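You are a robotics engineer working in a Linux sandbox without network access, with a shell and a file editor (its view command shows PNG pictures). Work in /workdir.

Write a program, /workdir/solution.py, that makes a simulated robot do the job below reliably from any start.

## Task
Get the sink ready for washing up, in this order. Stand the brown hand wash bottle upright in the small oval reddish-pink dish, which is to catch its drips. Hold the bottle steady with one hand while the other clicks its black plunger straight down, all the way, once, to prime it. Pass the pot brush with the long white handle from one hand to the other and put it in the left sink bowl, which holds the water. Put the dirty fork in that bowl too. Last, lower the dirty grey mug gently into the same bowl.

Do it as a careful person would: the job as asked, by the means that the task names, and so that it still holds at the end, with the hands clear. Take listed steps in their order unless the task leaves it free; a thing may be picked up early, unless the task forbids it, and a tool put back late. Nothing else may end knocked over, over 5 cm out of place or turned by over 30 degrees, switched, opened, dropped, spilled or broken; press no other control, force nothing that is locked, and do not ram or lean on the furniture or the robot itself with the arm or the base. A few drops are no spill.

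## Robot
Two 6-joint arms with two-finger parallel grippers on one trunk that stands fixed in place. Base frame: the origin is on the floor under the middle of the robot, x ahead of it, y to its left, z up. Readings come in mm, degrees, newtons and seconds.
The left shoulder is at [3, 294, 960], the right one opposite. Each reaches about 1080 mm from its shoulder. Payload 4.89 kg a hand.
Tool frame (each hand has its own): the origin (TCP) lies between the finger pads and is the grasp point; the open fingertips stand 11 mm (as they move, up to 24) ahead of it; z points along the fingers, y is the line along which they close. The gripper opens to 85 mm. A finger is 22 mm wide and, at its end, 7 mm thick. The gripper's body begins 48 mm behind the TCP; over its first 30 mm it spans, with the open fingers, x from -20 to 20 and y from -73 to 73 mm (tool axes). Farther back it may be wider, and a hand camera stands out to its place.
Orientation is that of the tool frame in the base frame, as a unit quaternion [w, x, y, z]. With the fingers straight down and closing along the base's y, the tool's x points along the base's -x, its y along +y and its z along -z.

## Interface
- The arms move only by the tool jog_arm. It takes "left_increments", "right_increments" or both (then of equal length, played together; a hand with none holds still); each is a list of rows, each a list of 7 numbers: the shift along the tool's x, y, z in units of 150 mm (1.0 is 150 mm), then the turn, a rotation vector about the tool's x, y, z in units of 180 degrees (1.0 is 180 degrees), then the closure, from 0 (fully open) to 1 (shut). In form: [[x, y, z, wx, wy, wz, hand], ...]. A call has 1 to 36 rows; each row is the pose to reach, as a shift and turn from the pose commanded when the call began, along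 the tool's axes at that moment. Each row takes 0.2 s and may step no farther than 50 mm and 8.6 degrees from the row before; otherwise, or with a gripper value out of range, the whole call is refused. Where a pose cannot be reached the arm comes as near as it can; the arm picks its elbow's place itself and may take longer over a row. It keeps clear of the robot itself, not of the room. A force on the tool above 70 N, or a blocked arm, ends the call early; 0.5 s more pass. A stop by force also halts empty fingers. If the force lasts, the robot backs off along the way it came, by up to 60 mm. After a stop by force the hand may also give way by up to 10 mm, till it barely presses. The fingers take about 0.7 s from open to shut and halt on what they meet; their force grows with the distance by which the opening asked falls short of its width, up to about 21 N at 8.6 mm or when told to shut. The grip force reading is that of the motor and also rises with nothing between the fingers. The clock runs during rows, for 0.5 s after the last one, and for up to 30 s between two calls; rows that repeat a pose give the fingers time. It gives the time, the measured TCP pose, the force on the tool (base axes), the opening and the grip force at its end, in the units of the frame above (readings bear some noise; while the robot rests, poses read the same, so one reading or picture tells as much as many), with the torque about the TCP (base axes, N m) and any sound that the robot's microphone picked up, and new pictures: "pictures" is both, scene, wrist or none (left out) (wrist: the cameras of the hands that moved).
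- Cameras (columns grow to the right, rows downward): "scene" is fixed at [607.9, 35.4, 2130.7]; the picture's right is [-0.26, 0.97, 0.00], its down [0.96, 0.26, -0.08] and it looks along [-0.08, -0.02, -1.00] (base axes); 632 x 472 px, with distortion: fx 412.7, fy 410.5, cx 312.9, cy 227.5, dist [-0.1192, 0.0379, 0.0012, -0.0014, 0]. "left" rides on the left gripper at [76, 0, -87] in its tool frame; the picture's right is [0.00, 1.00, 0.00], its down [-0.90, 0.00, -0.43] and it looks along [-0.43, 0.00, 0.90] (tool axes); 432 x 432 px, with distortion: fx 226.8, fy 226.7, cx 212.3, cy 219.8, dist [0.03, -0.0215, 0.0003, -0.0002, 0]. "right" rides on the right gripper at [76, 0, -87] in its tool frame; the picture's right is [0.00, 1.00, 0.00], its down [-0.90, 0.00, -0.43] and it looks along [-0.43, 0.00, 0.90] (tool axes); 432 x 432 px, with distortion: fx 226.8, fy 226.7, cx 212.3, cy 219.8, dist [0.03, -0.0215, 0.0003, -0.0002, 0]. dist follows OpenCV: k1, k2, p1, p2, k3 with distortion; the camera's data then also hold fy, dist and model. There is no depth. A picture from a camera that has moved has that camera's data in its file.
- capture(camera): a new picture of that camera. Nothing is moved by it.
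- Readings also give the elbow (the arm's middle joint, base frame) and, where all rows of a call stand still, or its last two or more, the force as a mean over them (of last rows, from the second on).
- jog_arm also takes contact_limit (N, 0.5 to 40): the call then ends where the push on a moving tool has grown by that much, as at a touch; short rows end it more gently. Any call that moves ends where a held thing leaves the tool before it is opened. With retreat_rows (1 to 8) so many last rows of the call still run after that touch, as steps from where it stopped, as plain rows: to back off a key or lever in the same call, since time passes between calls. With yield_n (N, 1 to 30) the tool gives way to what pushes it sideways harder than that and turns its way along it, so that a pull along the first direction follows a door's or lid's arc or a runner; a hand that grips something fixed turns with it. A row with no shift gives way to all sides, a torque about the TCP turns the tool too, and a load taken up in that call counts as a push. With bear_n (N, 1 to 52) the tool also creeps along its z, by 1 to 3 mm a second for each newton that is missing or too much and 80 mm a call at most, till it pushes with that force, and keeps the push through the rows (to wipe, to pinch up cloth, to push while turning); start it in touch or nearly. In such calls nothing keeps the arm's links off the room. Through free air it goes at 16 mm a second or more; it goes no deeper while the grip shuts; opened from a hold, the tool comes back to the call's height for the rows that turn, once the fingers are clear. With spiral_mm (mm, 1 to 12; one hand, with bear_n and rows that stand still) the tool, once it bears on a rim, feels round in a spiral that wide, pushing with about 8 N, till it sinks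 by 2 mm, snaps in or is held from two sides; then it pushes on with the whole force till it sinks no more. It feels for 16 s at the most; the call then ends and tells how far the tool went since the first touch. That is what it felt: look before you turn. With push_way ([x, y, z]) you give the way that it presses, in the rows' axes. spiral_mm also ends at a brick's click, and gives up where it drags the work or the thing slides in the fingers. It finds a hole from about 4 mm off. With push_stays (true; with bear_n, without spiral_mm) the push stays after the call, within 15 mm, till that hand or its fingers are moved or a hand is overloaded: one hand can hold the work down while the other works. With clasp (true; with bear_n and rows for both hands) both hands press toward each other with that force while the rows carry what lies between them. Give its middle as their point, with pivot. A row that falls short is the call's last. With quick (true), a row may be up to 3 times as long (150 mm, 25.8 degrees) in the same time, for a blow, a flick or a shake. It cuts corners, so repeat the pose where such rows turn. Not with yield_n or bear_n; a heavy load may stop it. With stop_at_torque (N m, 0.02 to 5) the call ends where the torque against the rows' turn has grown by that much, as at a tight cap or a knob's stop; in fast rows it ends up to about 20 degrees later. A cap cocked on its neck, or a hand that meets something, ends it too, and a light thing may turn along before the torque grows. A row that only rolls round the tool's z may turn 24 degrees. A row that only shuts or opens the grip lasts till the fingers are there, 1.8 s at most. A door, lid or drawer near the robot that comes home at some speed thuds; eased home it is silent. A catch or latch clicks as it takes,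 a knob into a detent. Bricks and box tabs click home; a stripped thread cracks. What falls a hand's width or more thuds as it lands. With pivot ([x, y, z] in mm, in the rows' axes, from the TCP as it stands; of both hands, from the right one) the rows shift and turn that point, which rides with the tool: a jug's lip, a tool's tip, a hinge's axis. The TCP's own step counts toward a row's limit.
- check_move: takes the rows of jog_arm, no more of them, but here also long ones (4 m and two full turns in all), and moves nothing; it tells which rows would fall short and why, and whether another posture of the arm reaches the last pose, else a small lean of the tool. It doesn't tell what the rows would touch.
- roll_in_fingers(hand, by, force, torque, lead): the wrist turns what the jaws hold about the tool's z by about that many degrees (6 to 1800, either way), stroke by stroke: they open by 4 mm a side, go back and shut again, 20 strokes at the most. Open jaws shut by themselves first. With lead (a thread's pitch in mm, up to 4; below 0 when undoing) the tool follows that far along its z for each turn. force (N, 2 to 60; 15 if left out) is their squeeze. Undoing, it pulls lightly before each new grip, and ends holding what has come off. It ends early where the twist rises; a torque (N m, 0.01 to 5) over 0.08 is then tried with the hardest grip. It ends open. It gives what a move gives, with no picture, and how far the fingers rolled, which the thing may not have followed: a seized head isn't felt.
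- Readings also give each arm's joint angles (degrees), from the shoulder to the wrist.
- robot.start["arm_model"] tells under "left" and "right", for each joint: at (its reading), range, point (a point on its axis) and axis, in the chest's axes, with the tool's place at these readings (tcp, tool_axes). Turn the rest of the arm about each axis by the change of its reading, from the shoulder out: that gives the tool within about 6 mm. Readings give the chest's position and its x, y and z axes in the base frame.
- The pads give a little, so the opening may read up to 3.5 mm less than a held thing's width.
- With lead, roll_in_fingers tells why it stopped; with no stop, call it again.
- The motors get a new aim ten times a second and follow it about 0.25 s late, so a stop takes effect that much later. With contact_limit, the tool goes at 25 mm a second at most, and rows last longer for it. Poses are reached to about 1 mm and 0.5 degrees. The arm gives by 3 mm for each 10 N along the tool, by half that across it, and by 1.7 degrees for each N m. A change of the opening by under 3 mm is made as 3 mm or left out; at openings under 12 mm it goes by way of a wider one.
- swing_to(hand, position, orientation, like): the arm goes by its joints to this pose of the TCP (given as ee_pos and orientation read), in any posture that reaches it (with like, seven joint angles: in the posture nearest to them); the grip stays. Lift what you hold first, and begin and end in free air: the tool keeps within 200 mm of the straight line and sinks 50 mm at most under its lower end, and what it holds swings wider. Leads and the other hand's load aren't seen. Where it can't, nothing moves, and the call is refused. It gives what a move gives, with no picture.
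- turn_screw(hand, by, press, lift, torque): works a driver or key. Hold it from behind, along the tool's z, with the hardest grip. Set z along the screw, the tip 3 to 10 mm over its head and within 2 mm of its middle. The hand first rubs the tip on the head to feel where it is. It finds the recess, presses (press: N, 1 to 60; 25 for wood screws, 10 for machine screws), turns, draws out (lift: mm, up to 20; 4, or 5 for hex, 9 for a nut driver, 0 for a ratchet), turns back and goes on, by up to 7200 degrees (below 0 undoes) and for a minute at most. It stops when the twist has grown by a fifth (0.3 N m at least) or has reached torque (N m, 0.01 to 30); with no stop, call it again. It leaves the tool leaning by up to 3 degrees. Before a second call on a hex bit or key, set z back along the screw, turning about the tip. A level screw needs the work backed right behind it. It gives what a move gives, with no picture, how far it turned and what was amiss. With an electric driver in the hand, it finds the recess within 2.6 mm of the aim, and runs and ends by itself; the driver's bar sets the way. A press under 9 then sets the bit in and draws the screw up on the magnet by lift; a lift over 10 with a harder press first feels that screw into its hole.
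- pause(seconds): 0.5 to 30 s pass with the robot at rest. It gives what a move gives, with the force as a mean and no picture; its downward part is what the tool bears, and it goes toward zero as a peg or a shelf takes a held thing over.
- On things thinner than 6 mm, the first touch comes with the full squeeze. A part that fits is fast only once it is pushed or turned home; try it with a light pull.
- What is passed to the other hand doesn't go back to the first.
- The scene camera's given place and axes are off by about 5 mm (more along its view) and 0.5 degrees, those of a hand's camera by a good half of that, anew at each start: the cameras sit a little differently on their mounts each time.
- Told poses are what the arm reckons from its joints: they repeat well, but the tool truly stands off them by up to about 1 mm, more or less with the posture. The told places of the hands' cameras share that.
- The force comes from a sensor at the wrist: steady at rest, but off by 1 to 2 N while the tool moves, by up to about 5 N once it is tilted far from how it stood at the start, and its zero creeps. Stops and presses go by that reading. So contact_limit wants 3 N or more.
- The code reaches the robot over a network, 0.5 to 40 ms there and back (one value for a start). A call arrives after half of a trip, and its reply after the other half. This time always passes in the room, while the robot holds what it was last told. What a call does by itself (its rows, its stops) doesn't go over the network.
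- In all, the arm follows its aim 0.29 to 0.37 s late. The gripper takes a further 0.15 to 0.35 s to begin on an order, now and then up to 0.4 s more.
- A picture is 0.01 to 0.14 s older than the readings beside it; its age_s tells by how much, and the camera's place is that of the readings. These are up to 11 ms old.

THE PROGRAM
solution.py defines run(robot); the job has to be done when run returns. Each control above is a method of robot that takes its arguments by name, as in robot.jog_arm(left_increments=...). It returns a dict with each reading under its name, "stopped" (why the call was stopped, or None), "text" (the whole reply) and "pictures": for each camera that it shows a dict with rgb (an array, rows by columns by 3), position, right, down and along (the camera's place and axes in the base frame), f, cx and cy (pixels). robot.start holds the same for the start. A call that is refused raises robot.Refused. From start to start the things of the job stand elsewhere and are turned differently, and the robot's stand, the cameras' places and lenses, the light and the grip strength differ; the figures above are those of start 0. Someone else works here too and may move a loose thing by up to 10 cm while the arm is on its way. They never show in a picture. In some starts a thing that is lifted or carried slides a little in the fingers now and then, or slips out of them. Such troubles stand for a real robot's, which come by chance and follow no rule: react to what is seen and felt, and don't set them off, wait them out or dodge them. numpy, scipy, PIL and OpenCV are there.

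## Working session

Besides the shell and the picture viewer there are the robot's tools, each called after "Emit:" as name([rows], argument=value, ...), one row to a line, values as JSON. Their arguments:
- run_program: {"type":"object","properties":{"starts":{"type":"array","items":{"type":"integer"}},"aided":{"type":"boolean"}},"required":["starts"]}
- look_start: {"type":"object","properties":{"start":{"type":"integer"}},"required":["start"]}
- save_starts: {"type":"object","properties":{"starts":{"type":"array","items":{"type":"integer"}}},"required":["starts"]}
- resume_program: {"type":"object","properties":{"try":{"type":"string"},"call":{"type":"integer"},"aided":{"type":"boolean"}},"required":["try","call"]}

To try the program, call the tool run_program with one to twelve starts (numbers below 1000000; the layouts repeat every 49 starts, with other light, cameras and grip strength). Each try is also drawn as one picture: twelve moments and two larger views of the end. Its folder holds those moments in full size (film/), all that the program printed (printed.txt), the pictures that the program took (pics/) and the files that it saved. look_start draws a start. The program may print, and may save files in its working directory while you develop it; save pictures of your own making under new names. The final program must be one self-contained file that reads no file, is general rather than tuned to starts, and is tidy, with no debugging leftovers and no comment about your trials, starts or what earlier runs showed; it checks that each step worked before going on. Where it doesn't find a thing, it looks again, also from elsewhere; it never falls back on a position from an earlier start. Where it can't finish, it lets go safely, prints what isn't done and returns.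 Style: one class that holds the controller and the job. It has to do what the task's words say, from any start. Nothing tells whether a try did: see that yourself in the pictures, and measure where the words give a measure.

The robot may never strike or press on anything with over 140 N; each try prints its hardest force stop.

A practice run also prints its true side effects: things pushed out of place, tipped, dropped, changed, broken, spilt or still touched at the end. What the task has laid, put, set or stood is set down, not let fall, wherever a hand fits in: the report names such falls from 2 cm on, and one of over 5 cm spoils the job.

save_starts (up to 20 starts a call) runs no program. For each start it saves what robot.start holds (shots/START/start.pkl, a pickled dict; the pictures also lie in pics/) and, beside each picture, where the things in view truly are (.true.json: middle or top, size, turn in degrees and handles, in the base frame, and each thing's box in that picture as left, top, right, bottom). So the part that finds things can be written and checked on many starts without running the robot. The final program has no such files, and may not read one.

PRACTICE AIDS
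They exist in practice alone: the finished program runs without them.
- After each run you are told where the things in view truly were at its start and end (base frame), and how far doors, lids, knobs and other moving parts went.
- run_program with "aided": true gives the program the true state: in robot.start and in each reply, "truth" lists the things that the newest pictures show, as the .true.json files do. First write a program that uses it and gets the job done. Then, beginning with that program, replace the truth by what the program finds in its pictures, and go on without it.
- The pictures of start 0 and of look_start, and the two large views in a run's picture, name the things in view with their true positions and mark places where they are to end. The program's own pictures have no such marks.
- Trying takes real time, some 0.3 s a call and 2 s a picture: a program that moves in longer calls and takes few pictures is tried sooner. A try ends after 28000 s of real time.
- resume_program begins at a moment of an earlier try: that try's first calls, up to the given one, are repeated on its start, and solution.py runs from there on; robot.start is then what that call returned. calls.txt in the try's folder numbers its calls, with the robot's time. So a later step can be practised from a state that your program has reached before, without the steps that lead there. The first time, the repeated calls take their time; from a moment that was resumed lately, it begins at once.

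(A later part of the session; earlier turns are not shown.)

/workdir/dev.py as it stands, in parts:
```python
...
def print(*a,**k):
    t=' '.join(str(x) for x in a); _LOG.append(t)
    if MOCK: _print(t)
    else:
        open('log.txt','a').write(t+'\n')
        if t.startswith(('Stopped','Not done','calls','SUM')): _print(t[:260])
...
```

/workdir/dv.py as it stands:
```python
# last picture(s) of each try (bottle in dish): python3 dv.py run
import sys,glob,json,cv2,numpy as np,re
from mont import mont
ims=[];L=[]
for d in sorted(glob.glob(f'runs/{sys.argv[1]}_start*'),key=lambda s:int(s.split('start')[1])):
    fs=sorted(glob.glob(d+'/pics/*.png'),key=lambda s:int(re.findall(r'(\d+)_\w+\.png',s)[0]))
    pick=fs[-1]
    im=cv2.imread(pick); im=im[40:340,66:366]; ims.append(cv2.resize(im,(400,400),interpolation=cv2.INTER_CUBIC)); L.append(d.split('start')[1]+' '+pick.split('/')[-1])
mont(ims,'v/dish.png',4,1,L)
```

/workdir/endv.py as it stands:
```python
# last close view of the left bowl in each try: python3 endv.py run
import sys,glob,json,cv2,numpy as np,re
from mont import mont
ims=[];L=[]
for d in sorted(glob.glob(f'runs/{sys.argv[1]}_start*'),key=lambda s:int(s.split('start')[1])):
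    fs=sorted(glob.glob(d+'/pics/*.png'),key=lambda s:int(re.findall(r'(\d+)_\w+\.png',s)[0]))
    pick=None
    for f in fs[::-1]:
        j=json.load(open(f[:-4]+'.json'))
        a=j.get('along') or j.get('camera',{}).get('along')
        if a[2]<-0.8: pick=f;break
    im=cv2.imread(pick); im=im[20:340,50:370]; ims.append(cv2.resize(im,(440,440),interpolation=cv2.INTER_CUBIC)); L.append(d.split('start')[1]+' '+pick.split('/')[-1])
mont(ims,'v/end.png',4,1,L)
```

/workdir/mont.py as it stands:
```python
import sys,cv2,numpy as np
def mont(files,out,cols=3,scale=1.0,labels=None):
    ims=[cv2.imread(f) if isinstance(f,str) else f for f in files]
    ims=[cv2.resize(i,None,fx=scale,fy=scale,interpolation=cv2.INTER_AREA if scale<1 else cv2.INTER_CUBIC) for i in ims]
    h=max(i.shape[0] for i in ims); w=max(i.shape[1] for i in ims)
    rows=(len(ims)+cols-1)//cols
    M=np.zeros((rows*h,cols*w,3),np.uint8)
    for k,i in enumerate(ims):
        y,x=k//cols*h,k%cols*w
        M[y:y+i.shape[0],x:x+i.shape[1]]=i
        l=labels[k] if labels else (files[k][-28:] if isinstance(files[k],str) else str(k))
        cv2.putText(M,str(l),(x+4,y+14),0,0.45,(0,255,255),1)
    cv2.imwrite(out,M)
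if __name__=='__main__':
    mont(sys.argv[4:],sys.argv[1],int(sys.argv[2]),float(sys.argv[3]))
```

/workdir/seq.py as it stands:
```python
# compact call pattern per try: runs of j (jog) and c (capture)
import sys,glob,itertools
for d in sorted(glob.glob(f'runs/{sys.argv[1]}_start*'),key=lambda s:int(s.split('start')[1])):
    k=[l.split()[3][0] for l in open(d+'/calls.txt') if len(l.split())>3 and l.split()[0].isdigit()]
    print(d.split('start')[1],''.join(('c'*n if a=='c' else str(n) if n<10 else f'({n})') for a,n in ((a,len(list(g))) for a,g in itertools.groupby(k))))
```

Emit:
run_program(starts=[232,233,234,235,236,237,238,239,240,241,243,244])

```text
start 232: the program ran to its end; ended at 427 s after 148 calls; force stops 0; side effects: none; picture: runs/092_start232/film.png
truly, at the start (base frame, mm): hand wash bottle middle [918.0, -120.0, 1007.0], turned -54.0 degrees; trinket dish middle [395.0, 5.0, 919.0], turned 134.0 degrees; black hand wash pump middle [916.0, -121.0, 1122.0], slid to -0.0 (shut 0.0, open 12.0); pot brush middle [639.0, -772.0, 770.0], turned 12.0 degrees; left sink bowl top [638.0, -295.0, 751.0], turned -90.0 degrees; dirty fork middle [366.0, -446.0, 921.0], turned 93.0 degrees; dirty mug middle [551.0, 396.0, 957.0], turned 2.0 degrees
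truly, at the end (base frame, mm): hand wash bottle middle [396.0, 9.0, 1007.0], turned 10.0 degrees; trinket dish middle [395.0, 5.0, 919.0], turned 134.0 degrees; black hand wash pump middle [396.0, 7.0, 1122.0], slid to -0.0 (shut 0.0, open 12.0); pot brush middle [636.0, -247.0, 804.0], turned 3.0 degrees; left sink bowl top [638.0, -295.0, 751.0], turned -90.0 degrees; dirty mug middle [564.0, -375.0, 798.0], turned 132.0 degrees; pull-down spray head middle [680.0, -653.0, 1108.0], slid to -0.0 (shut 0.0, open 60.0)
truly, parts that move: black hand wash pump slides from 0 (shut) to 12 (open) mm: -0 at the start, -0 to 12 on the way, -0 at the end; pull-down spray head slides from 0 (shut) to 60 (open) mm: -0 at the start, -0 to -0 on the way, -0 at the end; utensil drawer slides from 0 (shut) to 400 (open) mm: 0 at the start, 0 to 0 on the way, 0 at the end; grey hand soap pump slides from 0 (shut) to 12 (open) mm: -0 at the start, -0 to -0 on the way, -0 at the end; tap spout turns from 0 (shut) to -75 (open) degrees: 0 at the start, 0 to 0 on the way, 0 at the end; soap dispenser pump slides from 0 (shut) to 14 (open) mm: -0 at the start, -0 to -0 on the way, -0 at the end; tap lever turns from 0 (shut) to 40 (open) degrees: 0 at the start, 0 to 0 on the way, 0 at the end; tap heat collar turns from 0 (shut) to 60 (open) degrees: 0 at the start, 0 to 0 on the way, 0 at the end
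Done: stand the bottle in the dish
Done: prime the pump
Done: pass the brush into the left bowl
Done: put the fork into the left bowl
Done: lower the mug into the left bowl
Done: see that the bottle still stands in the dish

start 233: the program ran to its end; ended at 400 s after 148 calls; force stops 0; side effects: none; picture: runs/092_start233/film.png
truly, at the start (base frame, mm): hand wash bottle middle [932.0, 136.0, 1007.0], turned -68.0 degrees; trinket dish middle [420.0, 345.0, 919.0], turned -154.0 degrees; black hand wash pump middle [930.0, 135.0, 1122.0], slid to -0.0 (shut 0.0, open 12.0); pot brush middle [689.0, -522.0, 770.0], turned 12.0 degrees; left sink bowl top [688.0, -45.0, 751.0], turned -90.0 degrees; dirty fork middle [423.0, -116.0, 921.0], turned -85.0 degrees; dirty mug middle [432.0, 512.0, 957.0], turned 27.0 degrees
truly, at the end (base frame, mm): hand wash bottle middle [419.0, 343.0, 1007.0], turned -13.0 degrees; trinket dish middle [420.0, 345.0, 919.0], turned -154.0 degrees; black hand wash pump middle [419.0, 340.0, 1122.0], slid to -0.0 (shut 0.0, open 12.0); pot brush middle [706.0, 32.0, 804.0], turned 34.0 degrees; dirty mug middle [635.0, -137.0, 798.0], turned -33.0 degrees; vinegar jug cap middle [576.0, -869.0, 1219.0], turned -89.0 degrees; big plastic cup middle [426.0, -878.0, 1052.0], turned -45.0 degrees; big plastic cup middle [426.0, -878.0, 1032.0], turned -113.0 degrees; big plastic cup middle [426.0, -878.0, 1012.0], turned -90.0 degrees; cleaning vinegar jug middle [572.0, -891.0, 1067.0], turned -89.0 degrees
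truly, parts that move: black hand wash pump slides from 0 (shut) to 12 (open) mm: -0 at the start, -0 to 12 on the way, -0 at the end; utensil drawer slides from 0 (shut) to 400 (open) mm: 0 at the start, 0 to 0 on the way, 0 at the end; grey hand soap pump slides from 0 (shut) to 12 (open) mm: -0 at the start, -0 to -0 on the way, -0 at the end; pull-down spray head slides from 0 (shut) to 60 (open) mm: -0 at the start, -0 to -0 on the way, -0 at the end; tap spout turns from 0 (shut) to -75 (open) degrees: 0 at the start, 0 to 0 on the way, 0 at the end; tap heat collar turns from 0 (shut) to 60 (open) degrees: 0 at the start, 0 to 0 on the way, 0 at the end; soap dispenser pump slides from 0 (shut) to 14 (open) mm: -0 at the start, -0 to -0 on the way, -0 at the end
Done: stand the bottle in the dish
Done: prime the pump
Done: pass the brush into the left bowl
Done: put the fork into the left bowl
Done: lower the mug into the left bowl
Done: see that the bottle still stands in the dish

start 234: the program ran to its end; ended at 396 s after 145 calls; force stops 0; side effects: none; picture: runs/092_start234/film.png
truly, at the start (base frame, mm): hand wash bottle middle [958.0, 26.0, 1007.0], turned 163.0 degrees; trinket dish middle [402.0, 177.0, 919.0], turned -73.0 degrees; black hand wash pump middle [959.0, 28.0, 1122.0], slid to -0.0 (shut 0.0, open 12.0); pot brush middle [689.0, -622.0, 770.0], turned 12.0 degrees; left sink bowl top [688.0, -145.0, 751.0], turned -90.0 degrees; dirty fork middle [400.0, -400.0, 921.0], turned -90.0 degrees; dirty mug middle [398.0, 538.0, 957.0], turned 90.0 degrees
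truly, at the end (base frame, mm): hand wash bottle middle [406.0, 181.0, 1007.0], turned -78.0 degrees; trinket dish middle [402.0, 177.0, 919.0], turned -73.0 degrees; black hand wash pump middle [403.0, 180.0, 1122.0], slid to -0.0 (shut 0.0, open 12.0); pot brush middle [701.0, -94.0, 804.0], turned -25.0 degrees; left sink bowl top [688.0, -145.0, 751.0], turned -90.0 degrees; dirty mug middle [590.0, -220.0, 798.0], turned -30.0 degrees; big plastic cup middle [426.0, -978.0, 1052.0], turned -45.0 degrees; big plastic cup middle [426.0, -978.0, 1032.0], turned -113.0 degrees; big plastic cup middle [426.0, -978.0, 1012.0], turned -90.0 degrees
truly, parts that move: black hand wash pump slides from 0 (shut) to 12 (open) mm: -0 at the start, -0 to 12 on the way, -0 at the end; utensil drawer slides from 0 (shut) to 400 (open) mm: 0 at the start, 0 to 0 on the way, 0 at the end; grey hand soap pump slides from 0 (shut) to 12 (open) mm: -0 at the start, -0 to -0 on the way, -0 at the end; pull-down spray head slides from 0 (shut) to 60 (open) mm: -0 at the start, -0 to -0 on the way, -0 at the end; tap spout turns from 0 (shut) to -75 (open) degrees: 0 at the start, 0 to 0 on the way, 0 at the end; tap heat collar turns from 0 (shut) to 60 (open) degrees: 0 at the start, 0 to 0 on the way, 0 at the end; tap lever turns from 0 (shut) to 40 (open) degrees: 0 at the start, 0 to 0 on the way, 0 at the end; soap dispenser pump slides from 0 (shut) to 14 (open) mm: -0 at the start, -0 to -0 on the way, -0 at the end
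Done: stand the bottle in the dish
Done: prime the pump
Done: pass the brush into the left bowl
Done: put the fork into the left bowl
Done: lower the mug into the left bowl
Done: see that the bottle still stands in the dish

start 235: the program ran to its end; ended at 417 s after 156 calls; force stops 0; side effects: none; picture: runs/092_start235/film.png
truly, at the start (base frame, mm): hand wash bottle middle [911.0, 102.0, 1007.0], turned 98.0 degrees; trinket dish middle [405.0, 227.0, 919.0], turned 174.0 degrees; black hand wash pump middle [914.0, 102.0, 1122.0], slid to -0.0 (shut 0.0, open 12.0); pot brush middle [689.0, -572.0, 770.0], turned 12.0 degrees; left sink bowl top [688.0, -95.0, 751.0], turned -90.0 degrees; dirty fork middle [401.0, -370.0, 921.0], turned -68.0 degrees; dirty mug middle [456.0, 377.0, 957.0], turned -63.0 degrees
truly, at the end (base frame, mm): hand wash bottle middle [402.0, 227.0, 1007.0], turned 76.0 degrees; trinket dish middle [405.0, 227.0, 919.0], turned 174.0 degrees; black hand wash pump middle [405.0, 226.0, 1122.0], slid to -0.0 (shut 0.0, open 12.0); pot brush middle [703.0, -20.0, 804.0], turned 34.0 degrees; left sink bowl top [688.0, -95.0, 751.0], turned -90.0 degrees; dirty mug middle [637.0, -162.0, 798.0], turned 1.0 degrees; vinegar jug cap middle [576.0, -919.0, 1219.0], turned -89.0 degrees; big plastic cup middle [426.0, -928.0, 1052.0], turned -45.0 degrees; big plastic cup middle [426.0, -928.0, 1032.0], turned -113.0 degrees; big plastic cup middle [426.0, -928.0, 1012.0], turned -90.0 degrees; cleaning vinegar jug middle [572.0, -941.0, 1067.0], turned -89.0 degrees
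truly, parts that move: black hand wash pump slides from 0 (shut) to 12 (open) mm: -0 at the start, -0 to 12 on the way, -0 at the end; utensil drawer slides from 0 (shut) to 400 (open) mm: 0 at the start, 0 to 0 on the way, 0 at the end; grey hand soap pump slides from 0 (shut) to 12 (open) mm: -0 at the start, -0 to -0 on the way, -0 at the end; pull-down spray head slides from 0 (shut) to 60 (open) mm: -0 at the start, -0 to -0 on the way, -0 at the end; tap spout turns from 0 (shut) to -75 (open) degrees: 0 at the start, 0 to 0 on the way, 0 at the end; soap dispenser pump slides from 0 (shut) to 14 (open) mm: -0 at the start, -0 to -0 on the way, -0 at the end; tap lever turns from 0 (shut) to 40 (open) degrees: 0 at the start, 0 to 0 on the way, 0 at the end; tap heat collar turns from 0 (shut) to 60 (open) degrees: 0 at the start, 0 to 0 on the way, 0 at the end
Done: stand the bottle in the dish
Done: prime the pump
The brush has slipped from the right hand.
Done: pass the brush into the left bowl
Done: put the fork into the left bowl
Done: lower the mug into the left bowl
Done: see that the bottle still stands in the dish

start 236: the program ran to its end; ended at 400 s after 147 calls; force stops 0; side effects: none; picture: runs/092_start236/film.png
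truly, at the start (base frame, mm): hand wash bottle middle [941.0, 88.0, 1007.0], turned -63.0 degrees; trinket dish middle [408.0, 289.0, 919.0], turned 159.0 degrees; black hand wash pump middle [939.0, 87.0, 1122.0], slid to -0.0 (shut 0.0, open 12.0); pot brush middle [689.0, -572.0, 770.0], turned 12.0 degrees; left sink bowl top [688.0, -95.0, 751.0], turned -90.0 degrees; dirty fork middle [390.0, -331.0, 921.0], turned 76.0 degrees; dirty mug middle [495.0, 623.0, 957.0], turned 75.0 degrees
truly, at the end (base frame, mm): hand wash bottle middle [408.0, 292.0, 1007.0], turned -28.0 degrees; trinket dish middle [408.0, 289.0, 919.0], turned 159.0 degrees; black hand wash pump middle [407.0, 290.0, 1122.0], slid to -0.0 (shut 0.0, open 12.0); pot brush middle [704.0, -23.0, 804.0], turned 34.0 degrees; left sink bowl top [688.0, -95.0, 751.0], turned -90.0 degrees; dirty mug middle [616.0, -169.0, 798.0], turned 123.0 degrees; big plastic cup middle [426.0, -928.0, 1052.0], turned -45.0 degrees; big plastic cup middle [426.0, -928.0, 1032.0], turned -113.0 degrees; big plastic cup middle [426.0, -928.0, 1012.0], turned -90.0 degrees; cleaning vinegar jug middle [572.0, -941.0, 1067.0], turned -89.0 degrees
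truly, parts that move: black hand wash pump slides from 0 (shut) to 12 (open) mm: -0 at the start, -0 to 12 on the way, -0 at the end; utensil drawer slides from 0 (shut) to 400 (open) mm: 0 at the start, 0 to 0 on the way, 0 at the end; grey hand soap pump slides from 0 (shut) to 12 (open) mm: -0 at the start, -0 to -0 on the way, -0 at the end; tap spout turns from 0 (shut) to -75 (open) degrees: 0 at the start, 0 to 0 on the way, 0 at the end; pull-down spray head slides from 0 (shut) to 60 (open) mm: -0 at the start, -0 to -0 on the way, -0 at the end; soap dispenser pump slides from 0 (shut) to 14 (open) mm: -0 at the start, -0 to -0 on the way, -0 at the end; tap lever turns from 0 (shut) to 40 (open) degrees: 0 at the start, 0 to 0 on the way, 0 at the end; tap heat collar turns from 0 (shut) to 60 (open) degrees: 0 at the start, 0 to 0 on the way, 0 at the end
Done: stand the bottle in the dish
Done: prime the pump
Done: pass the brush into the left bowl
Done: put the fork into the left bowl
Done: lower the mug into the left bowl
Done: see that the bottle still stands in the dish

start 237: the program ran to its end; ended at 412 s after 148 calls; force stops 0; side effects: none; picture: runs/092_start237/film.png
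truly, at the start (base frame, mm): hand wash bottle middle [910.0, 53.0, 1007.0], turned -57.0 degrees; trinket dish middle [379.0, 322.0, 919.0], turned -177.0 degrees; black hand wash pump middle [908.0, 51.0, 1122.0], slid to -0.0 (shut 0.0, open 12.0); pot brush middle [639.0, -622.0, 770.0], turned 12.0 degrees; left sink bowl top [638.0, -145.0, 751.0], turned -90.0 degrees; dirty fork middle [368.0, -540.0, 921.0], turned -83.0 degrees; dirty mug middle [369.0, 460.0, 957.0], turned -127.0 degrees; cutlery holder middle [714.0, 155.0, 995.0], turned -90.0 degrees; baking pan middle [822.0, 245.0, 1120.0], turned -90.0 degrees; dish rack middle [705.0, 276.0, 1012.0], turned -90.0 degrees
truly, at the end (base frame, mm): hand wash bottle middle [381.0, 324.0, 1007.0], turned -11.0 degrees; trinket dish middle [379.0, 322.0, 919.0], turned -177.0 degrees; black hand wash pump middle [380.0, 322.0, 1122.0], slid to -0.0 (shut 0.0, open 12.0); pot brush middle [651.0, -99.0, 804.0], turned 48.0 degrees; dirty mug middle [535.0, -228.0, 799.0], turned -32.0 degrees; vinegar jug cap middle [526.0, -969.0, 1219.0], turned -89.0 degrees; pull-down spray head middle [680.0, -503.0, 1108.0], slid to -0.0 (shut 0.0, open 60.0); big plastic cup middle [376.0, -978.0, 1052.0], turned -45.0 degrees; big plastic cup middle [376.0, -978.0, 1032.0], turned -113.0 degrees; big plastic cup middle [376.0, -978.0, 1012.0], turned -90.0 degrees
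truly, parts that move: black hand wash pump slides from 0 (shut) to 12 (open) mm: -0 at the start, -0 to 12 on the way, -0 at the end; pull-down spray head slides from 0 (shut) to 60 (open) mm: -0 at the start, -0 to -0 on the way, -0 at the end; utensil drawer slides from 0 (shut) to 400 (open) mm: 0 at the start, 0 to 0 on the way, 0 at the end; grey hand soap pump slides from 0 (shut) to 12 (open) mm: -0 at the start, -0 to -0 on the way, -0 at the end; tap spout turns from 0 (shut) to -75 (open) degrees: 0 at the start, 0 to 0 on the way, 0 at the end; soap dispenser pump slides from 0 (shut) to 14 (open) mm: -0 at the start, -0 to -0 on the way, -0 at the end; tap lever turns from 0 (shut) to 40 (open) degrees: 0 at the start, 0 to 0 on the way, 0 at the end; tap heat collar turns from 0 (shut) to 60 (open) degrees: 0 at the start, 0 to 0 on the way, 0 at the end
Done: stand the bottle in the dish
Done: prime the pump
Done: pass the brush into the left bowl
Done: put the fork into the left bowl
Done: lower the mug into the left bowl
Done: see that the bottle still stands in the dish

start 238: the program ran to its end; ended at 414 s after 147 calls; force stops 0; side effects: none; picture: runs/092_start238/film.png
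truly, at the start (base frame, mm): hand wash bottle middle [959.0, 151.0, 1007.0], turned 43.0 degrees; trinket dish middle [420.0, 357.0, 919.0], turned 105.0 degrees; black hand wash pump middle [961.0, 149.0, 1122.0], slid to -0.0 (shut 0.0, open 12.0); pot brush middle [689.0, -522.0, 770.0], turned 12.0 degrees; left sink bowl top [688.0, -45.0, 751.0], turned -90.0 degrees; dirty fork middle [388.0, -295.0, 921.0], turned -86.0 degrees; dirty mug middle [492.0, 684.0, 957.0], turned 178.0 degrees
truly, at the end (base frame, mm): hand wash bottle middle [424.0, 359.0, 1007.0], turned 83.0 degrees; trinket dish middle [420.0, 357.0, 919.0], turned 105.0 degrees; black hand wash pump middle [426.0, 358.0, 1122.0], slid to -0.0 (shut 0.0, open 12.0); pot brush middle [707.0, 26.0, 804.0], turned 34.0 degrees; left sink bowl top [688.0, -45.0, 751.0], turned -90.0 degrees; dirty mug middle [615.0, -120.0, 798.0], turned 123.0 degrees; vinegar jug cap middle [576.0, -869.0, 1219.0], turned -89.0 degrees; big plastic cup middle [426.0, -878.0, 1052.0], turned -45.0 degrees; big plastic cup middle [426.0, -878.0, 1032.0], turned -113.0 degrees; big plastic cup middle [426.0, -878.0, 1012.0], turned -90.0 degrees; cleaning vinegar jug middle [572.0, -891.0, 1067.0], turned -89.0 degrees
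truly, parts that move: black hand wash pump slides from 0 (shut) to 12 (open) mm: -0 at the start, -0 to 12 on the way, -0 at the end; utensil drawer slides from 0 (shut) to 400 (open) mm: 0 at the start, 0 to 0 on the way, 0 at the end; grey hand soap pump slides from 0 (shut) to 12 (open) mm: -0 at the start, -0 to -0 on the way, -0 at the end; pull-down spray head slides from 0 (shut) to 60 (open) mm: -0 at the start, -0 to -0 on the way, -0 at the end; tap spout turns from 0 (shut) to -75 (open) degrees: 0 at the start, 0 to 0 on the way, 0 at the end; soap dispenser pump slides from 0 (shut) to 14 (open) mm: -0 at the start, -0 to -0 on the way, -0 at the end; tap lever turns from 0 (shut) to 40 (open) degrees: 0 at the start, 0 to 0 on the way, 0 at the end; tap heat collar turns from 0 (shut) to 60 (open) degrees: 0 at the start, 0 to 0 on the way, 0 at the end
Done: stand the bottle in the dish
Done: prime the pump
Done: pass the brush into the left bowl
Done: put the fork into the left bowl
Done: lower the mug into the left bowl
Done: see that the bottle still stands in the dish

start 239: the program ran to its end; ended at 424 s after 153 calls; force stops 0; side effects: none; picture: runs/092_start239/film.png
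truly, at the start (base frame, mm): hand wash bottle middle [856.0, 51.0, 1007.0], turned -97.0 degrees; trinket dish middle [365.0, 237.0, 919.0], turned 129.0 degrees; black hand wash pump middle [854.0, 51.0, 1122.0], slid to -0.0 (shut 0.0, open 12.0); pot brush middle [639.0, -622.0, 770.0], turned 12.0 degrees; left sink bowl top [638.0, -145.0, 751.0], turned -90.0 degrees; dirty fork middle [324.0, -332.0, 921.0], turned 83.0 degrees; dirty mug middle [360.0, 439.0, 957.0], turned 147.0 degrees
truly, at the end (base frame, mm): hand wash bottle middle [363.0, 238.0, 1007.0], turned -92.0 degrees; trinket dish middle [365.0, 237.0, 919.0], turned 129.0 degrees; black hand wash pump middle [360.0, 238.0, 1122.0], slid to -0.0 (shut 0.0, open 12.0); pot brush middle [655.0, -96.0, 804.0], turned 48.0 degrees; left sink bowl top [638.0, -145.0, 751.0], turned -90.0 degrees; dirty mug middle [537.0, -224.0, 798.0], turned -31.0 degrees; pull-down spray head middle [680.0, -503.0, 1108.0], slid to -0.0 (shut 0.0, open 60.0); big plastic cup middle [376.0, -978.0, 1052.0], turned -45.0 degrees; big plastic cup middle [376.0, -978.0, 1032.0], turned -113.0 degrees; big plastic cup middle [376.0, -978.0, 1012.0], turned -90.0 degrees
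truly, parts that move: black hand wash pump slides from 0 (shut) to 12 (open) mm: -0 at the start, -0 to 12 on the way, -0 at the end; pull-down spray head slides from 0 (shut) to 60 (open) mm: -0 at the start, -0 to -0 on the way, -0 at the end; utensil drawer slides from 0 (shut) to 400 (open) mm: 0 at the start, 0 to 0 on the way, 0 at the end; grey hand soap pump slides from 0 (shut) to 12 (open) mm: -0 at the start, -0 to -0 on the way, -0 at the end; tap spout turns from 0 (shut) to -75 (open) degrees: 0 at the start, 0 to 0 on the way, 0 at the end; tap lever turns from 0 (shut) to 40 (open) degrees: 0 at the start, 0 to 0 on the way, 0 at the end; tap heat collar turns from 0 (shut) to 60 (open) degrees: 0 at the start, 0 to 0 on the way, 0 at the end; soap dispenser pump slides from 0 (shut) to 14 (open) mm: -0 at the start, -0 to -0 on the way, -0 at the end
Done: stand the bottle in the dish
Done: prime the pump
Done: pass the brush into the left bowl
Done: put the fork into the left bowl
Done: lower the mug into the left bowl
Done: see that the bottle still stands in the dish

start 240: the program ran to its end; ended at 451 s after 161 calls; force stops 0; side effects: none; picture: runs/092_start240/film.png
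truly, at the start (base frame, mm): hand wash bottle middle [919.0, 101.0, 1007.0], turned 109.0 degrees; trinket dish middle [423.0, 188.0, 919.0], turned 1.0 degrees; black hand wash pump middle [921.0, 102.0, 1122.0], slid to -0.0 (shut 0.0, open 12.0); pot brush middle [689.0, -572.0, 770.0], turned 12.0 degrees; left sink bowl top [688.0, -95.0, 751.0], turned -90.0 degrees; dirty fork middle [408.0, -278.0, 921.0], turned 96.0 degrees; dirty mug middle [577.0, 588.0, 957.0], turned -81.0 degrees
truly, at the end (base frame, mm): hand wash bottle middle [425.0, 190.0, 1007.0], turned -170.0 degrees; trinket dish middle [423.0, 188.0, 919.0], turned 1.0 degrees; black hand wash pump middle [425.0, 193.0, 1122.0], slid to -0.0 (shut 0.0, open 12.0); pot brush middle [692.0, -88.0, 804.0], turned -56.0 degrees; left sink bowl top [688.0, -95.0, 751.0], turned -90.0 degrees; dirty mug middle [637.0, -176.0, 798.0], turned 20.0 degrees; vinegar jug cap middle [576.0, -919.0, 1219.0], turned -89.0 degrees; big plastic cup middle [426.0, -928.0, 1052.0], turned -45.0 degrees; big plastic cup middle [426.0, -928.0, 1032.0], turned -113.0 degrees; big plastic cup middle [426.0, -928.0, 1012.0], turned -90.0 degrees; cleaning vinegar jug middle [572.0, -941.0, 1067.0], turned -89.0 degrees
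truly, parts that move: black hand wash pump slides from 0 (shut) to 12 (open) mm: -0 at the start, -0 to 12 on the way, -0 at the end; utensil drawer slides from 0 (shut) to 400 (open) mm: 0 at the start, 0 to 0 on the way, 0 at the end; grey hand soap pump slides from 0 (shut) to 12 (open) mm: -0 at the start, -0 to -0 on the way, -0 at the end; pull-down spray head slides from 0 (shut) to 60 (open) mm: -0 at the start, -0 to -0 on the way, -0 at the end; tap spout turns from 0 (shut) to -75 (open) degrees: 0 at the start, 0 to 0 on the way, 0 at the end; soap dispenser pump slides from 0 (shut) to 14 (open) mm: -0 at the start, -0 to -0 on the way, -0 at the end; tap lever turns from 0 (shut) to 40 (open) degrees: 0 at the start, 0 to 0 on the way, 0 at the end; tap heat collar turns from 0 (shut) to 60 (open) degrees: 0 at the start, 0 to 0 on the way, 0 at the end
Done: stand the bottle in the dish
Done: prime the pump
The brush has slipped from the right hand.
Done: pass the brush into the left bowl
Done: put the fork into the left bowl
Done: lower the mug into the left bowl
Done: see that the bottle still stands in the dish

start 241: the program ran to its end; ended at 416 s after 149 calls; force stops 0; side effects: none; picture: runs/092_start241/film.png
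truly, at the start (base frame, mm): hand wash bottle middle [960.0, 91.0, 1007.0], turned -85.0 degrees; trinket dish middle [410.0, 221.0, 919.0], turned -65.0 degrees; black hand wash pump middle [958.0, 91.0, 1122.0], slid to -0.0 (shut 0.0, open 12.0); pot brush middle [689.0, -572.0, 770.0], turned 12.0 degrees; left sink bowl top [688.0, -95.0, 751.0], turned -90.0 degrees; dirty fork middle [378.0, -362.0, 921.0], turned -81.0 degrees; dirty mug middle [492.0, 650.0, 957.0], turned 88.0 degrees
truly, at the end (base frame, mm): hand wash bottle middle [414.0, 228.0, 1007.0], turned -52.0 degrees; trinket dish middle [410.0, 221.0, 919.0], turned -65.0 degrees; black hand wash pump middle [412.0, 226.0, 1122.0], slid to -0.0 (shut 0.0, open 12.0); pot brush middle [701.0, -42.0, 804.0], turned 48.0 degrees; left sink bowl top [688.0, -95.0, 751.0], turned -90.0 degrees; dirty mug middle [633.0, -190.0, 798.0], turned 29.0 degrees; vinegar jug cap middle [576.0, -919.0, 1219.0], turned -89.0 degrees; big plastic cup middle [426.0, -928.0, 1052.0], turned -45.0 degrees; big plastic cup middle [426.0, -928.0, 1032.0], turned -113.0 degrees; big plastic cup middle [426.0, -928.0, 1012.0], turned -90.0 degrees; cleaning vinegar jug middle [572.0, -941.0, 1067.0], turned -89.0 degrees
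truly, parts that move: black hand wash pump slides from 0 (shut) to 12 (open) mm: -0 at the start, -0 to 12 on the way, -0 at the end; utensil drawer slides from 0 (shut) to 400 (open) mm: 0 at the start, 0 to 0 on the way, 0 at the end; grey hand soap pump slides from 0 (shut) to 12 (open) mm: -0 at the start, -0 to -0 on the way, -0 at the end; pull-down spray head slides from 0 (shut) to 60 (open) mm: -0 at the start, -0 to -0 on the way, -0 at the end; tap spout turns from 0 (shut) to -75 (open) degrees: 0 at the start, 0 to 0 on the way, 0 at the end; soap dispenser pump slides from 0 (shut) to 14 (open) mm: -0 at the start, -0 to -0 on the way, -0 at the end; tap heat collar turns from 0 (shut) to 60 (open) degrees: 0 at the start, 0 to 0 on the way, 0 at the end; tap lever turns from 0 (shut) to 40 (open) degrees: 0 at the start, 0 to 0 on the way, 0 at the end
Done: stand the bottle in the dish
Done: prime the pump
Done: pass the brush into the left bowl
Done: put the fork into the left bowl
Done: lower the mug into the left bowl
Done: see that the bottle still stands in the dish

start 243: the program ran to its end; ended at 393 s after 151 calls; force stops 0; side effects: none; picture: runs/092_start243/film.png
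truly, at the start (base frame, mm): hand wash bottle middle [935.0, 100.0, 1007.0], turned -124.0 degrees; trinket dish middle [390.0, 315.0, 919.0], turned -91.0 degrees; black hand wash pump middle [933.0, 101.0, 1122.0], slid to -0.0 (shut 0.0, open 12.0); pot brush middle [689.0, -572.0, 770.0], turned 12.0 degrees; left sink bowl top [688.0, -95.0, 751.0], turned -90.0 degrees; dirty fork middle [408.0, -430.0, 921.0], turned -90.0 degrees; dirty mug middle [435.0, 608.0, 957.0], turned -61.0 degrees
truly, at the end (base frame, mm): hand wash bottle middle [387.0, 308.0, 1007.0], turned -101.0 degrees; trinket dish middle [390.0, 315.0, 919.0], turned -91.0 degrees; black hand wash pump middle [385.0, 309.0, 1122.0], slid to -0.0 (shut 0.0, open 12.0); pot brush middle [704.0, -17.0, 804.0], turned 34.0 degrees; left sink bowl top [688.0, -95.0, 751.0], turned -90.0 degrees; dirty mug middle [634.0, -188.0, 798.0], turned -32.0 degrees; vinegar jug cap middle [576.0, -919.0, 1219.0], turned -89.0 degrees; big plastic cup middle [426.0, -928.0, 1052.0], turned -45.0 degrees; big plastic cup middle [426.0, -928.0, 1032.0], turned -113.0 degrees; big plastic cup middle [426.0, -928.0, 1012.0], turned -90.0 degrees; cleaning vinegar jug middle [572.0, -941.0, 1067.0], turned -89.0 degrees
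truly, parts that move: black hand wash pump slides from 0 (shut) to 12 (open) mm: -0 at the start, -0 to 12 on the way, -0 at the end; utensil drawer slides from 0 (shut) to 400 (open) mm: 0 at the start, 0 to 0 on the way, 0 at the end; grey hand soap pump slides from 0 (shut) to 12 (open) mm: -0 at the start, -0 to -0 on the way, -0 at the end; pull-down spray head slides from 0 (shut) to 60 (open) mm: -0 at the start, -0 to -0 on the way, -0 at the end; tap spout turns from 0 (shut) to -75 (open) degrees: 0 at the start, 0 to 0 on the way, 0 at the end; tap lever turns from 0 (shut) to 40 (open) degrees: 0 at the start, 0 to 0 on the way, 0 at the end; tap heat collar turns from 0 (shut) to 60 (open) degrees: 0 at the start, 0 to 0 on the way, 0 at the end; soap dispenser pump slides from 0 (shut) to 14 (open) mm: -0 at the start, -0 to -0 on the way, -0 at the end
Done: stand the bottle in the dish
Done: prime the pump
Done: pass the brush into the left bowl
Done: put the fork into the left bowl
Done: lower the mug into the left bowl
Done: see that the bottle still stands in the dish

start 244: the program ran to its end; ended at 398 s after 145 calls; force stops 0; side effects: none; picture: runs/092_start244/film.png
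truly, at the start (base frame, mm): hand wash bottle middle [907.0, 41.0, 1007.0], turned -94.0 degrees; trinket dish middle [365.0, 339.0, 919.0], turned -156.0 degrees; black hand wash pump middle [904.0, 41.0, 1122.0], slid to -0.0 (shut 0.0, open 12.0); pot brush middle [639.0, -622.0, 770.0], turned 12.0 degrees; left sink bowl top [638.0, -145.0, 751.0], turned -90.0 degrees; dirty fork middle [335.0, -540.0, 921.0], turned 85.0 degrees; dirty mug middle [365.0, 583.0, 957.0], turned 11.0 degrees
truly, at the end (base frame, mm): hand wash bottle middle [365.0, 341.0, 1007.0], turned -76.0 degrees; trinket dish middle [365.0, 339.0, 919.0], turned -156.0 degrees; black hand wash pump middle [362.0, 341.0, 1122.0], slid to -0.0 (shut 0.0, open 12.0); pot brush middle [653.0, -99.0, 804.0], turned 48.0 degrees; left sink bowl top [638.0, -145.0, 751.0], turned -90.0 degrees; dirty mug middle [564.0, -221.0, 798.0], turned 118.0 degrees; vinegar jug cap middle [526.0, -969.0, 1219.0], turned -89.0 degrees; pull-down spray head middle [680.0, -503.0, 1108.0], slid to -0.0 (shut 0.0, open 60.0); big plastic cup middle [376.0, -978.0, 1052.0], turned -45.0 degrees; big plastic cup middle [376.0, -978.0, 1032.0], turned -113.0 degrees; big plastic cup middle [376.0, -978.0, 1012.0], turned -90.0 degrees; cleaning vinegar jug middle [522.0, -991.0, 1067.0], turned -89.0 degrees
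truly, parts that move: black hand wash pump slides from 0 (shut) to 12 (open) mm: -0 at the start, -0 to 12 on the way, -0 at the end; pull-down spray head slides from 0 (shut) to 60 (open) mm: -0 at the start, -0 to -0 on the way, -0 at the end; utensil drawer slides from 0 (shut) to 400 (open) mm: 0 at the start, 0 to 0 on the way, 0 at the end; grey hand soap pump slides from 0 (shut) to 12 (open) mm: -0 at the start, -0 to -0 on the way, -0 at the end; tap spout turns from 0 (shut) to -75 (open) degrees: 0 at the start, 0 to 0 on the way, 0 at the end; soap dispenser pump slides from 0 (shut) to 14 (open) mm: -0 at the start, -0 to -0 on the way, -0 at the end; tap heat collar turns from 0 (shut) to 60 (open) degrees: 0 at the start, 0 to 0 on the way, 0 at the end; tap lever turns from 0 (shut) to 40 (open) degrees: 0 at the start, 0 to 0 on the way, 0 at the end
Done: stand the bottle in the dish
Done: prime the pump
Done: pass the brush into the left bowl
Done: put the fork into the left bowl
Done: lower the mug into the left bowl
Done: see that the bottle still stands in the dish
```

```bash
cd /workdir; python3 endv.py 092; python3 dv.py 092; python3 seq.py 092
```

```text
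232 ccc2c1c2c1c2c2c2c1c1c5ccc1ccc2ccc4cccc3c1c1c(11)c2c1c1c7cc(11)c3c2c1c1c8cc2c3c1c1c9ccc2cc1
233 ccc2c1c1c2c2c1c3c1c1c6ccc1ccc2ccc4cccc3c1c1c(11)c2c1c1c7cc(11)c2c2c1c1c8cc2c2c1c1c(10)ccc2cc1
234 ccc2c1c1c2c2c1c3c1c1c5ccc1ccc2ccc4cccc2c1c1c(11)c2c1c1c7cc(11)c2c2c1c1c8cc2c2c1c1c9ccc2cc1
235 ccc2c1c1c2c2c1c4c1c1c5ccc1ccc2ccc5cccc2c1c1c(10)c2c1c1c3c2c1c1c7cc(11)c2c2c1c1c8cc2c2c1c1c9ccc1cc1
236 ccc2c1c1c2c2c1c3c1c1c5ccc1ccc2ccc8cccc2c1c1c(10)c2c1c1c7cc(11)c2c2c1c1c8cc2c2c1c1c9ccc1cc1
237 ccc2c1c1c2c2c1c3c1c1c5ccc1ccc2ccc5cccc3c1c1c(11)c2c1c1c7cc(11)c2c2c1c1c9cc2c2c1c1c9ccc2cc1
238 ccc2c1c1c2c2c1c4c1c1c5ccc1ccc2ccc5cccc2c1c1c(10)c2c1c1c7cc(11)c2c2c1c1c8cc2c2c1c1c(10)ccc2cc1
239 ccc2c1c1c2c2c1c4c1c1c5ccc1ccc2ccc4cccc2c1c1c(11)c2c1c1c6cc(12)c2c2c1c2c1c1c1c8cc2c2c1c1c9ccc2cc1
240 ccc2c1c1c2c2c1c3c1c1c5ccc1ccc2ccc4cccc2c1c1c(11)c2c1c1c4c2c1c1c7cc(11)c2c2c1c1c8cc2c2c1c1c(14)ccc1cc1
241 ccc2c1c1c2c2c1c3c1c1c5ccc1ccc2ccc4cccc2c1c1c(11)c2c1c1c7cc(11)c2c2c1c1c8cc2c2c1c1c(14)ccc1cc1
243 ccc2c1c1c2c2c1c4c1c1c5ccc1ccc2ccc8cc1cc2c1c1c(11)c2c1c1c7cc(11)c2c2c1c1c8cc2c2c1c1c(10)ccc1cc1
244 ccc2c1c1c2c2c1c3c1c1c5ccc1ccc2ccc4cc1cc2c1c1c(11)c2c1c1c7cc(11)c2c2c1c1c8cc2c2c1c1c9ccc1cc1
```

View /workdir/v/end.png

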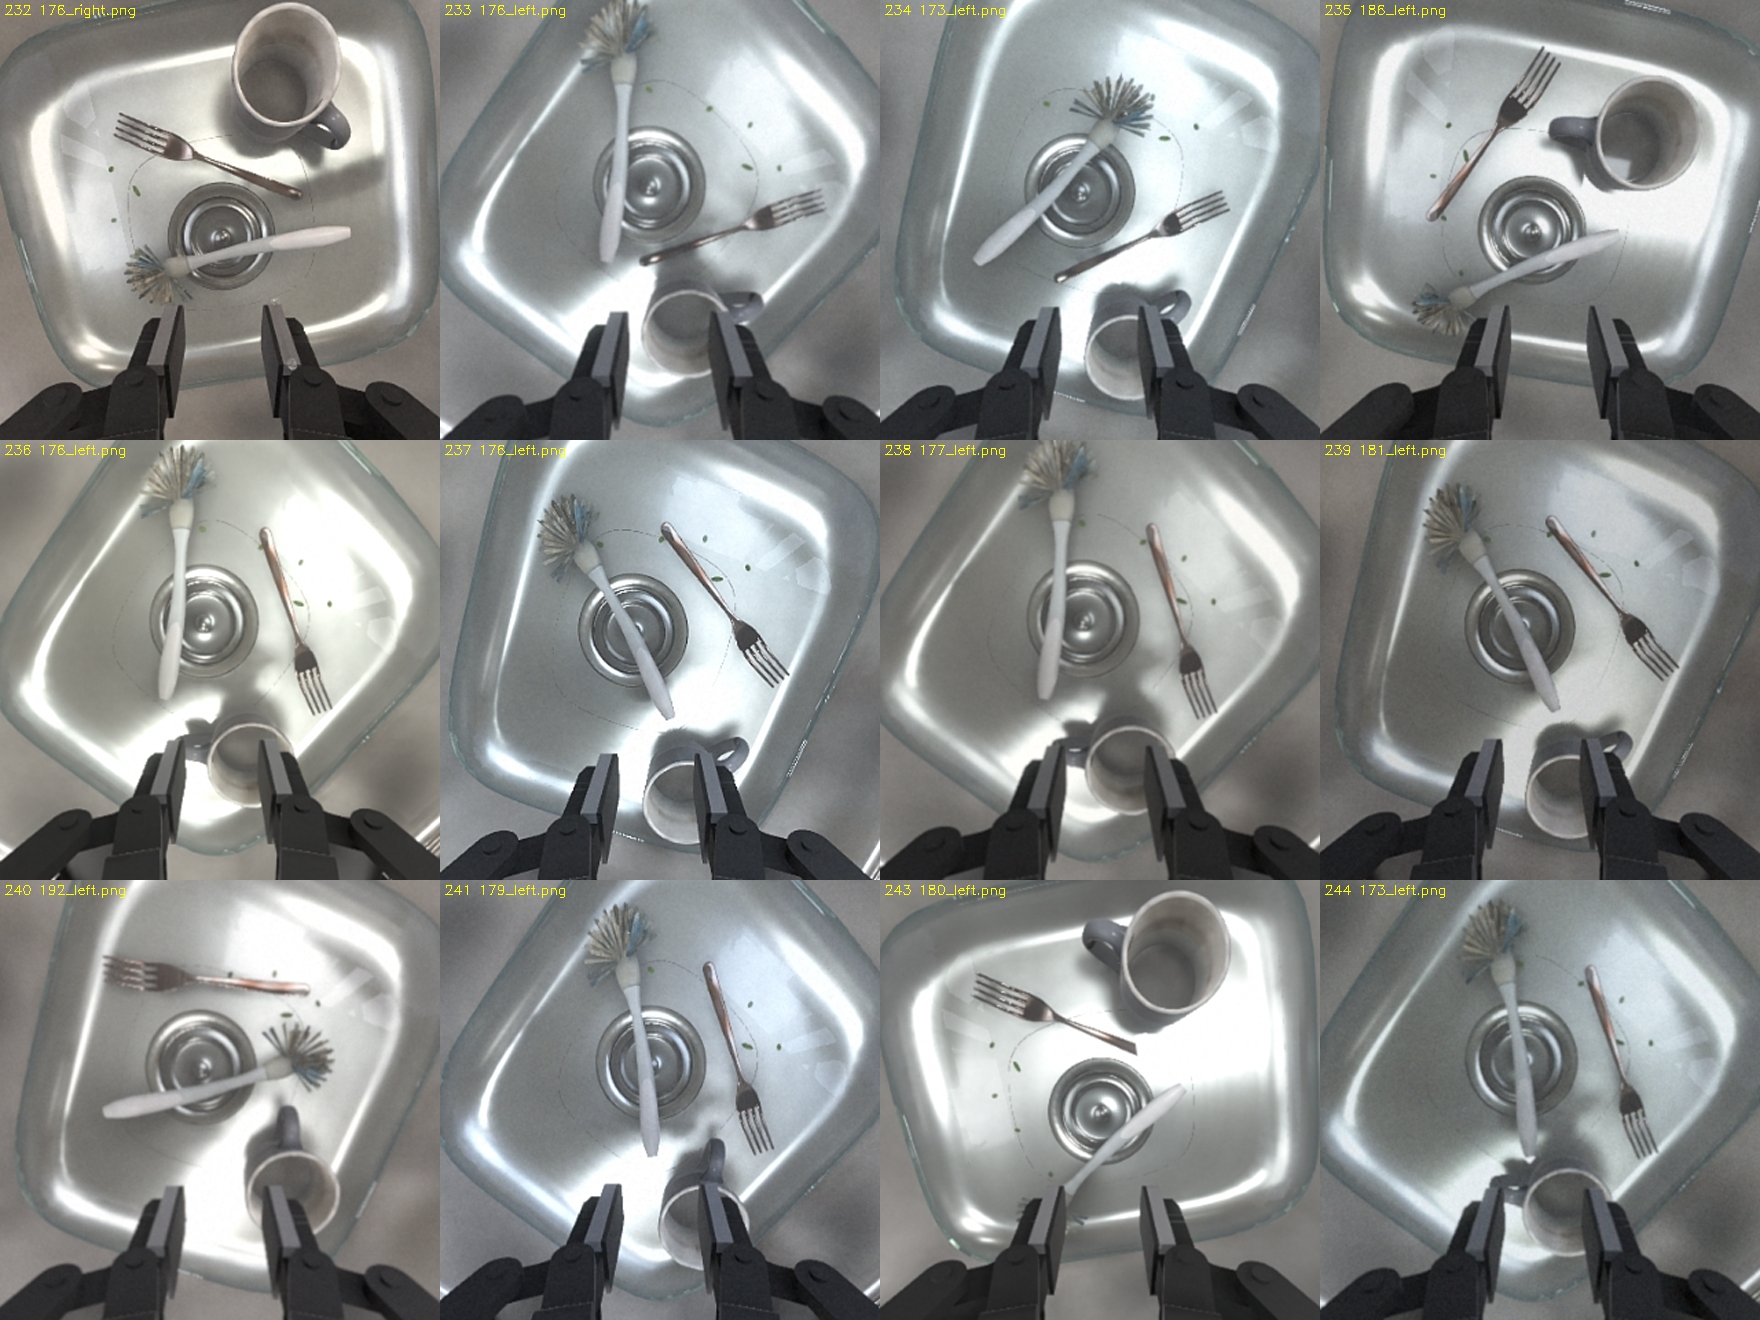

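View /workdir/v/dish.png

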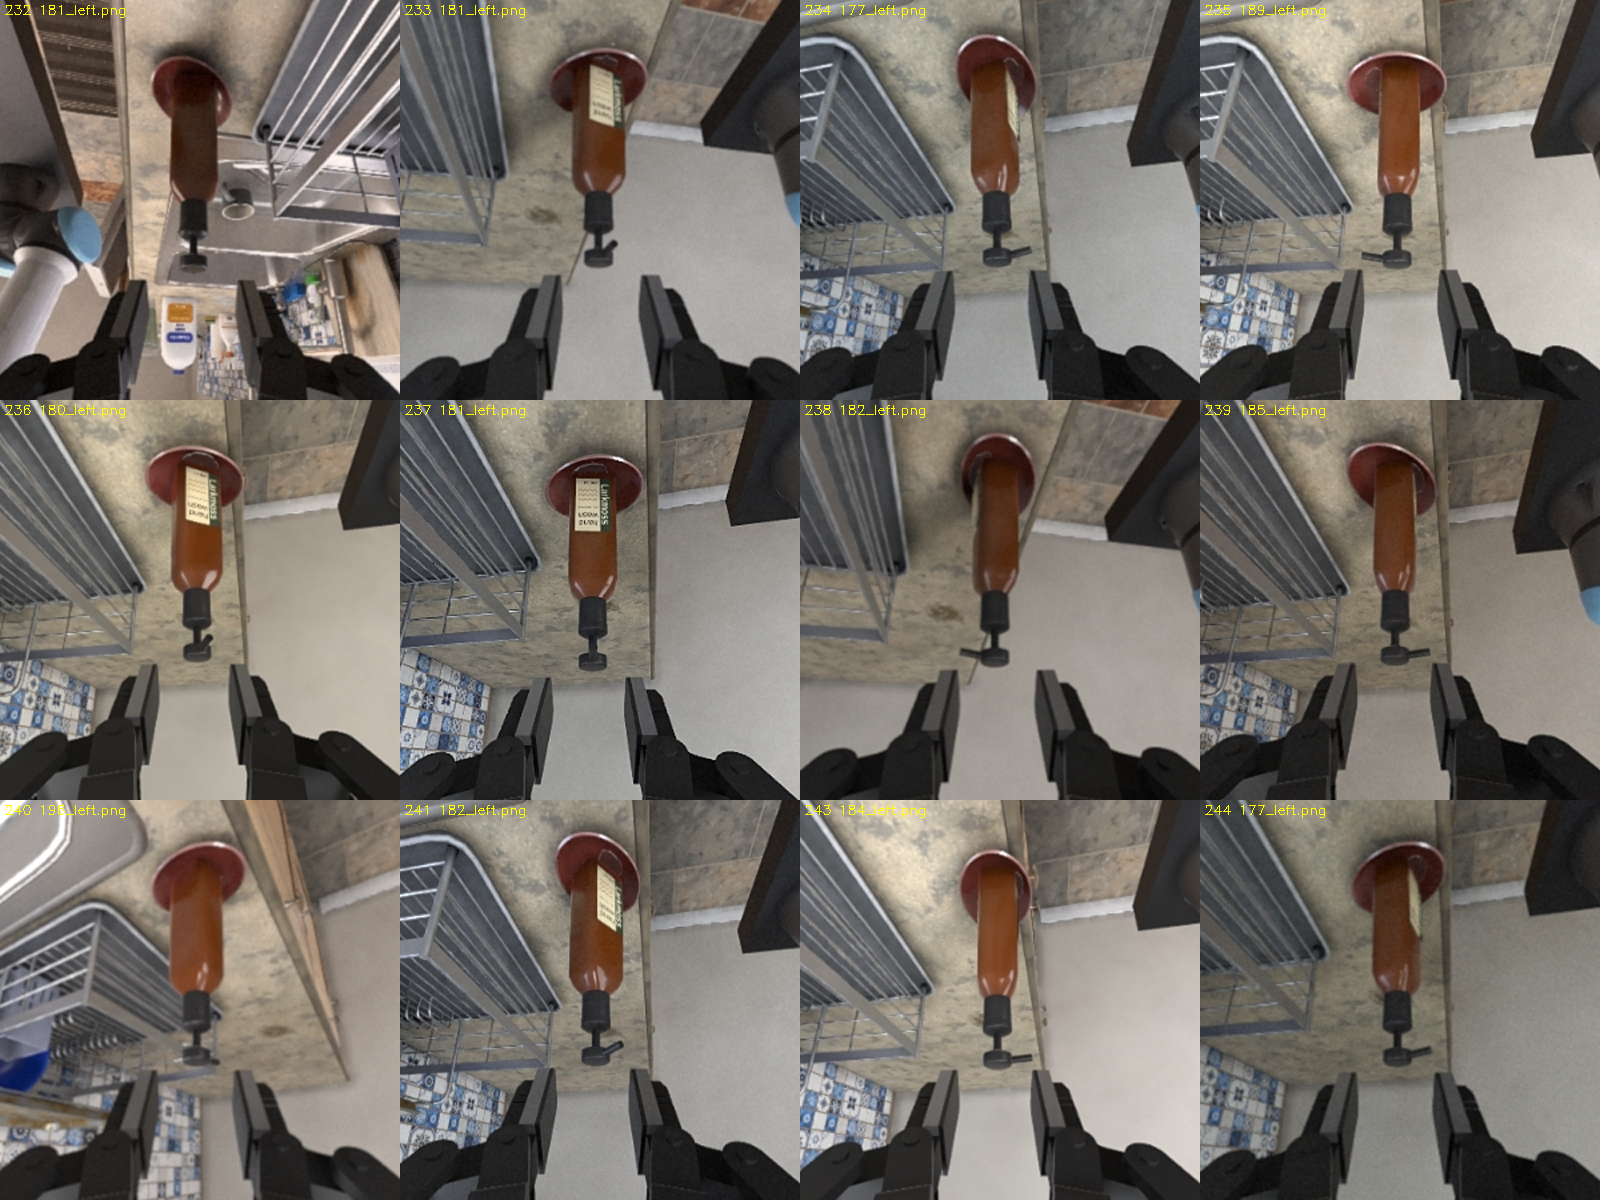

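```bash
cd /workdir && cmp solution.py solution_v14.py && echo "same as tested"; python3 -m pyflakes solution.py 2>&1 | head -3; python3 -c "import ast;t=ast.parse(open('solution.py').read());print([n.name for n in t.body if isinstance(n,ast.ClassDef)])"; grep -n "open(\|truth\|pickle\|imwrite\|np.load\|np.save" solution.py; grep -l "slipped" runs/079_*/printed.txt runs/086_*/printed.txt runs/087_*/printed.txt runs/092_*/printed.txt; grep -L "see that the bottle" runs/079_*/printed.txt runs/086_*/printed.txt runs/087_*/printed.txt runs/092_*/printed.txt
```

```text
same as tested
python3.13: No module named pyflakes
['SinkJob']
runs/079_start200/printed.txt
runs/087_start230/printed.txt
runs/092_start235/printed.txt
runs/092_start240/printed.txt
```

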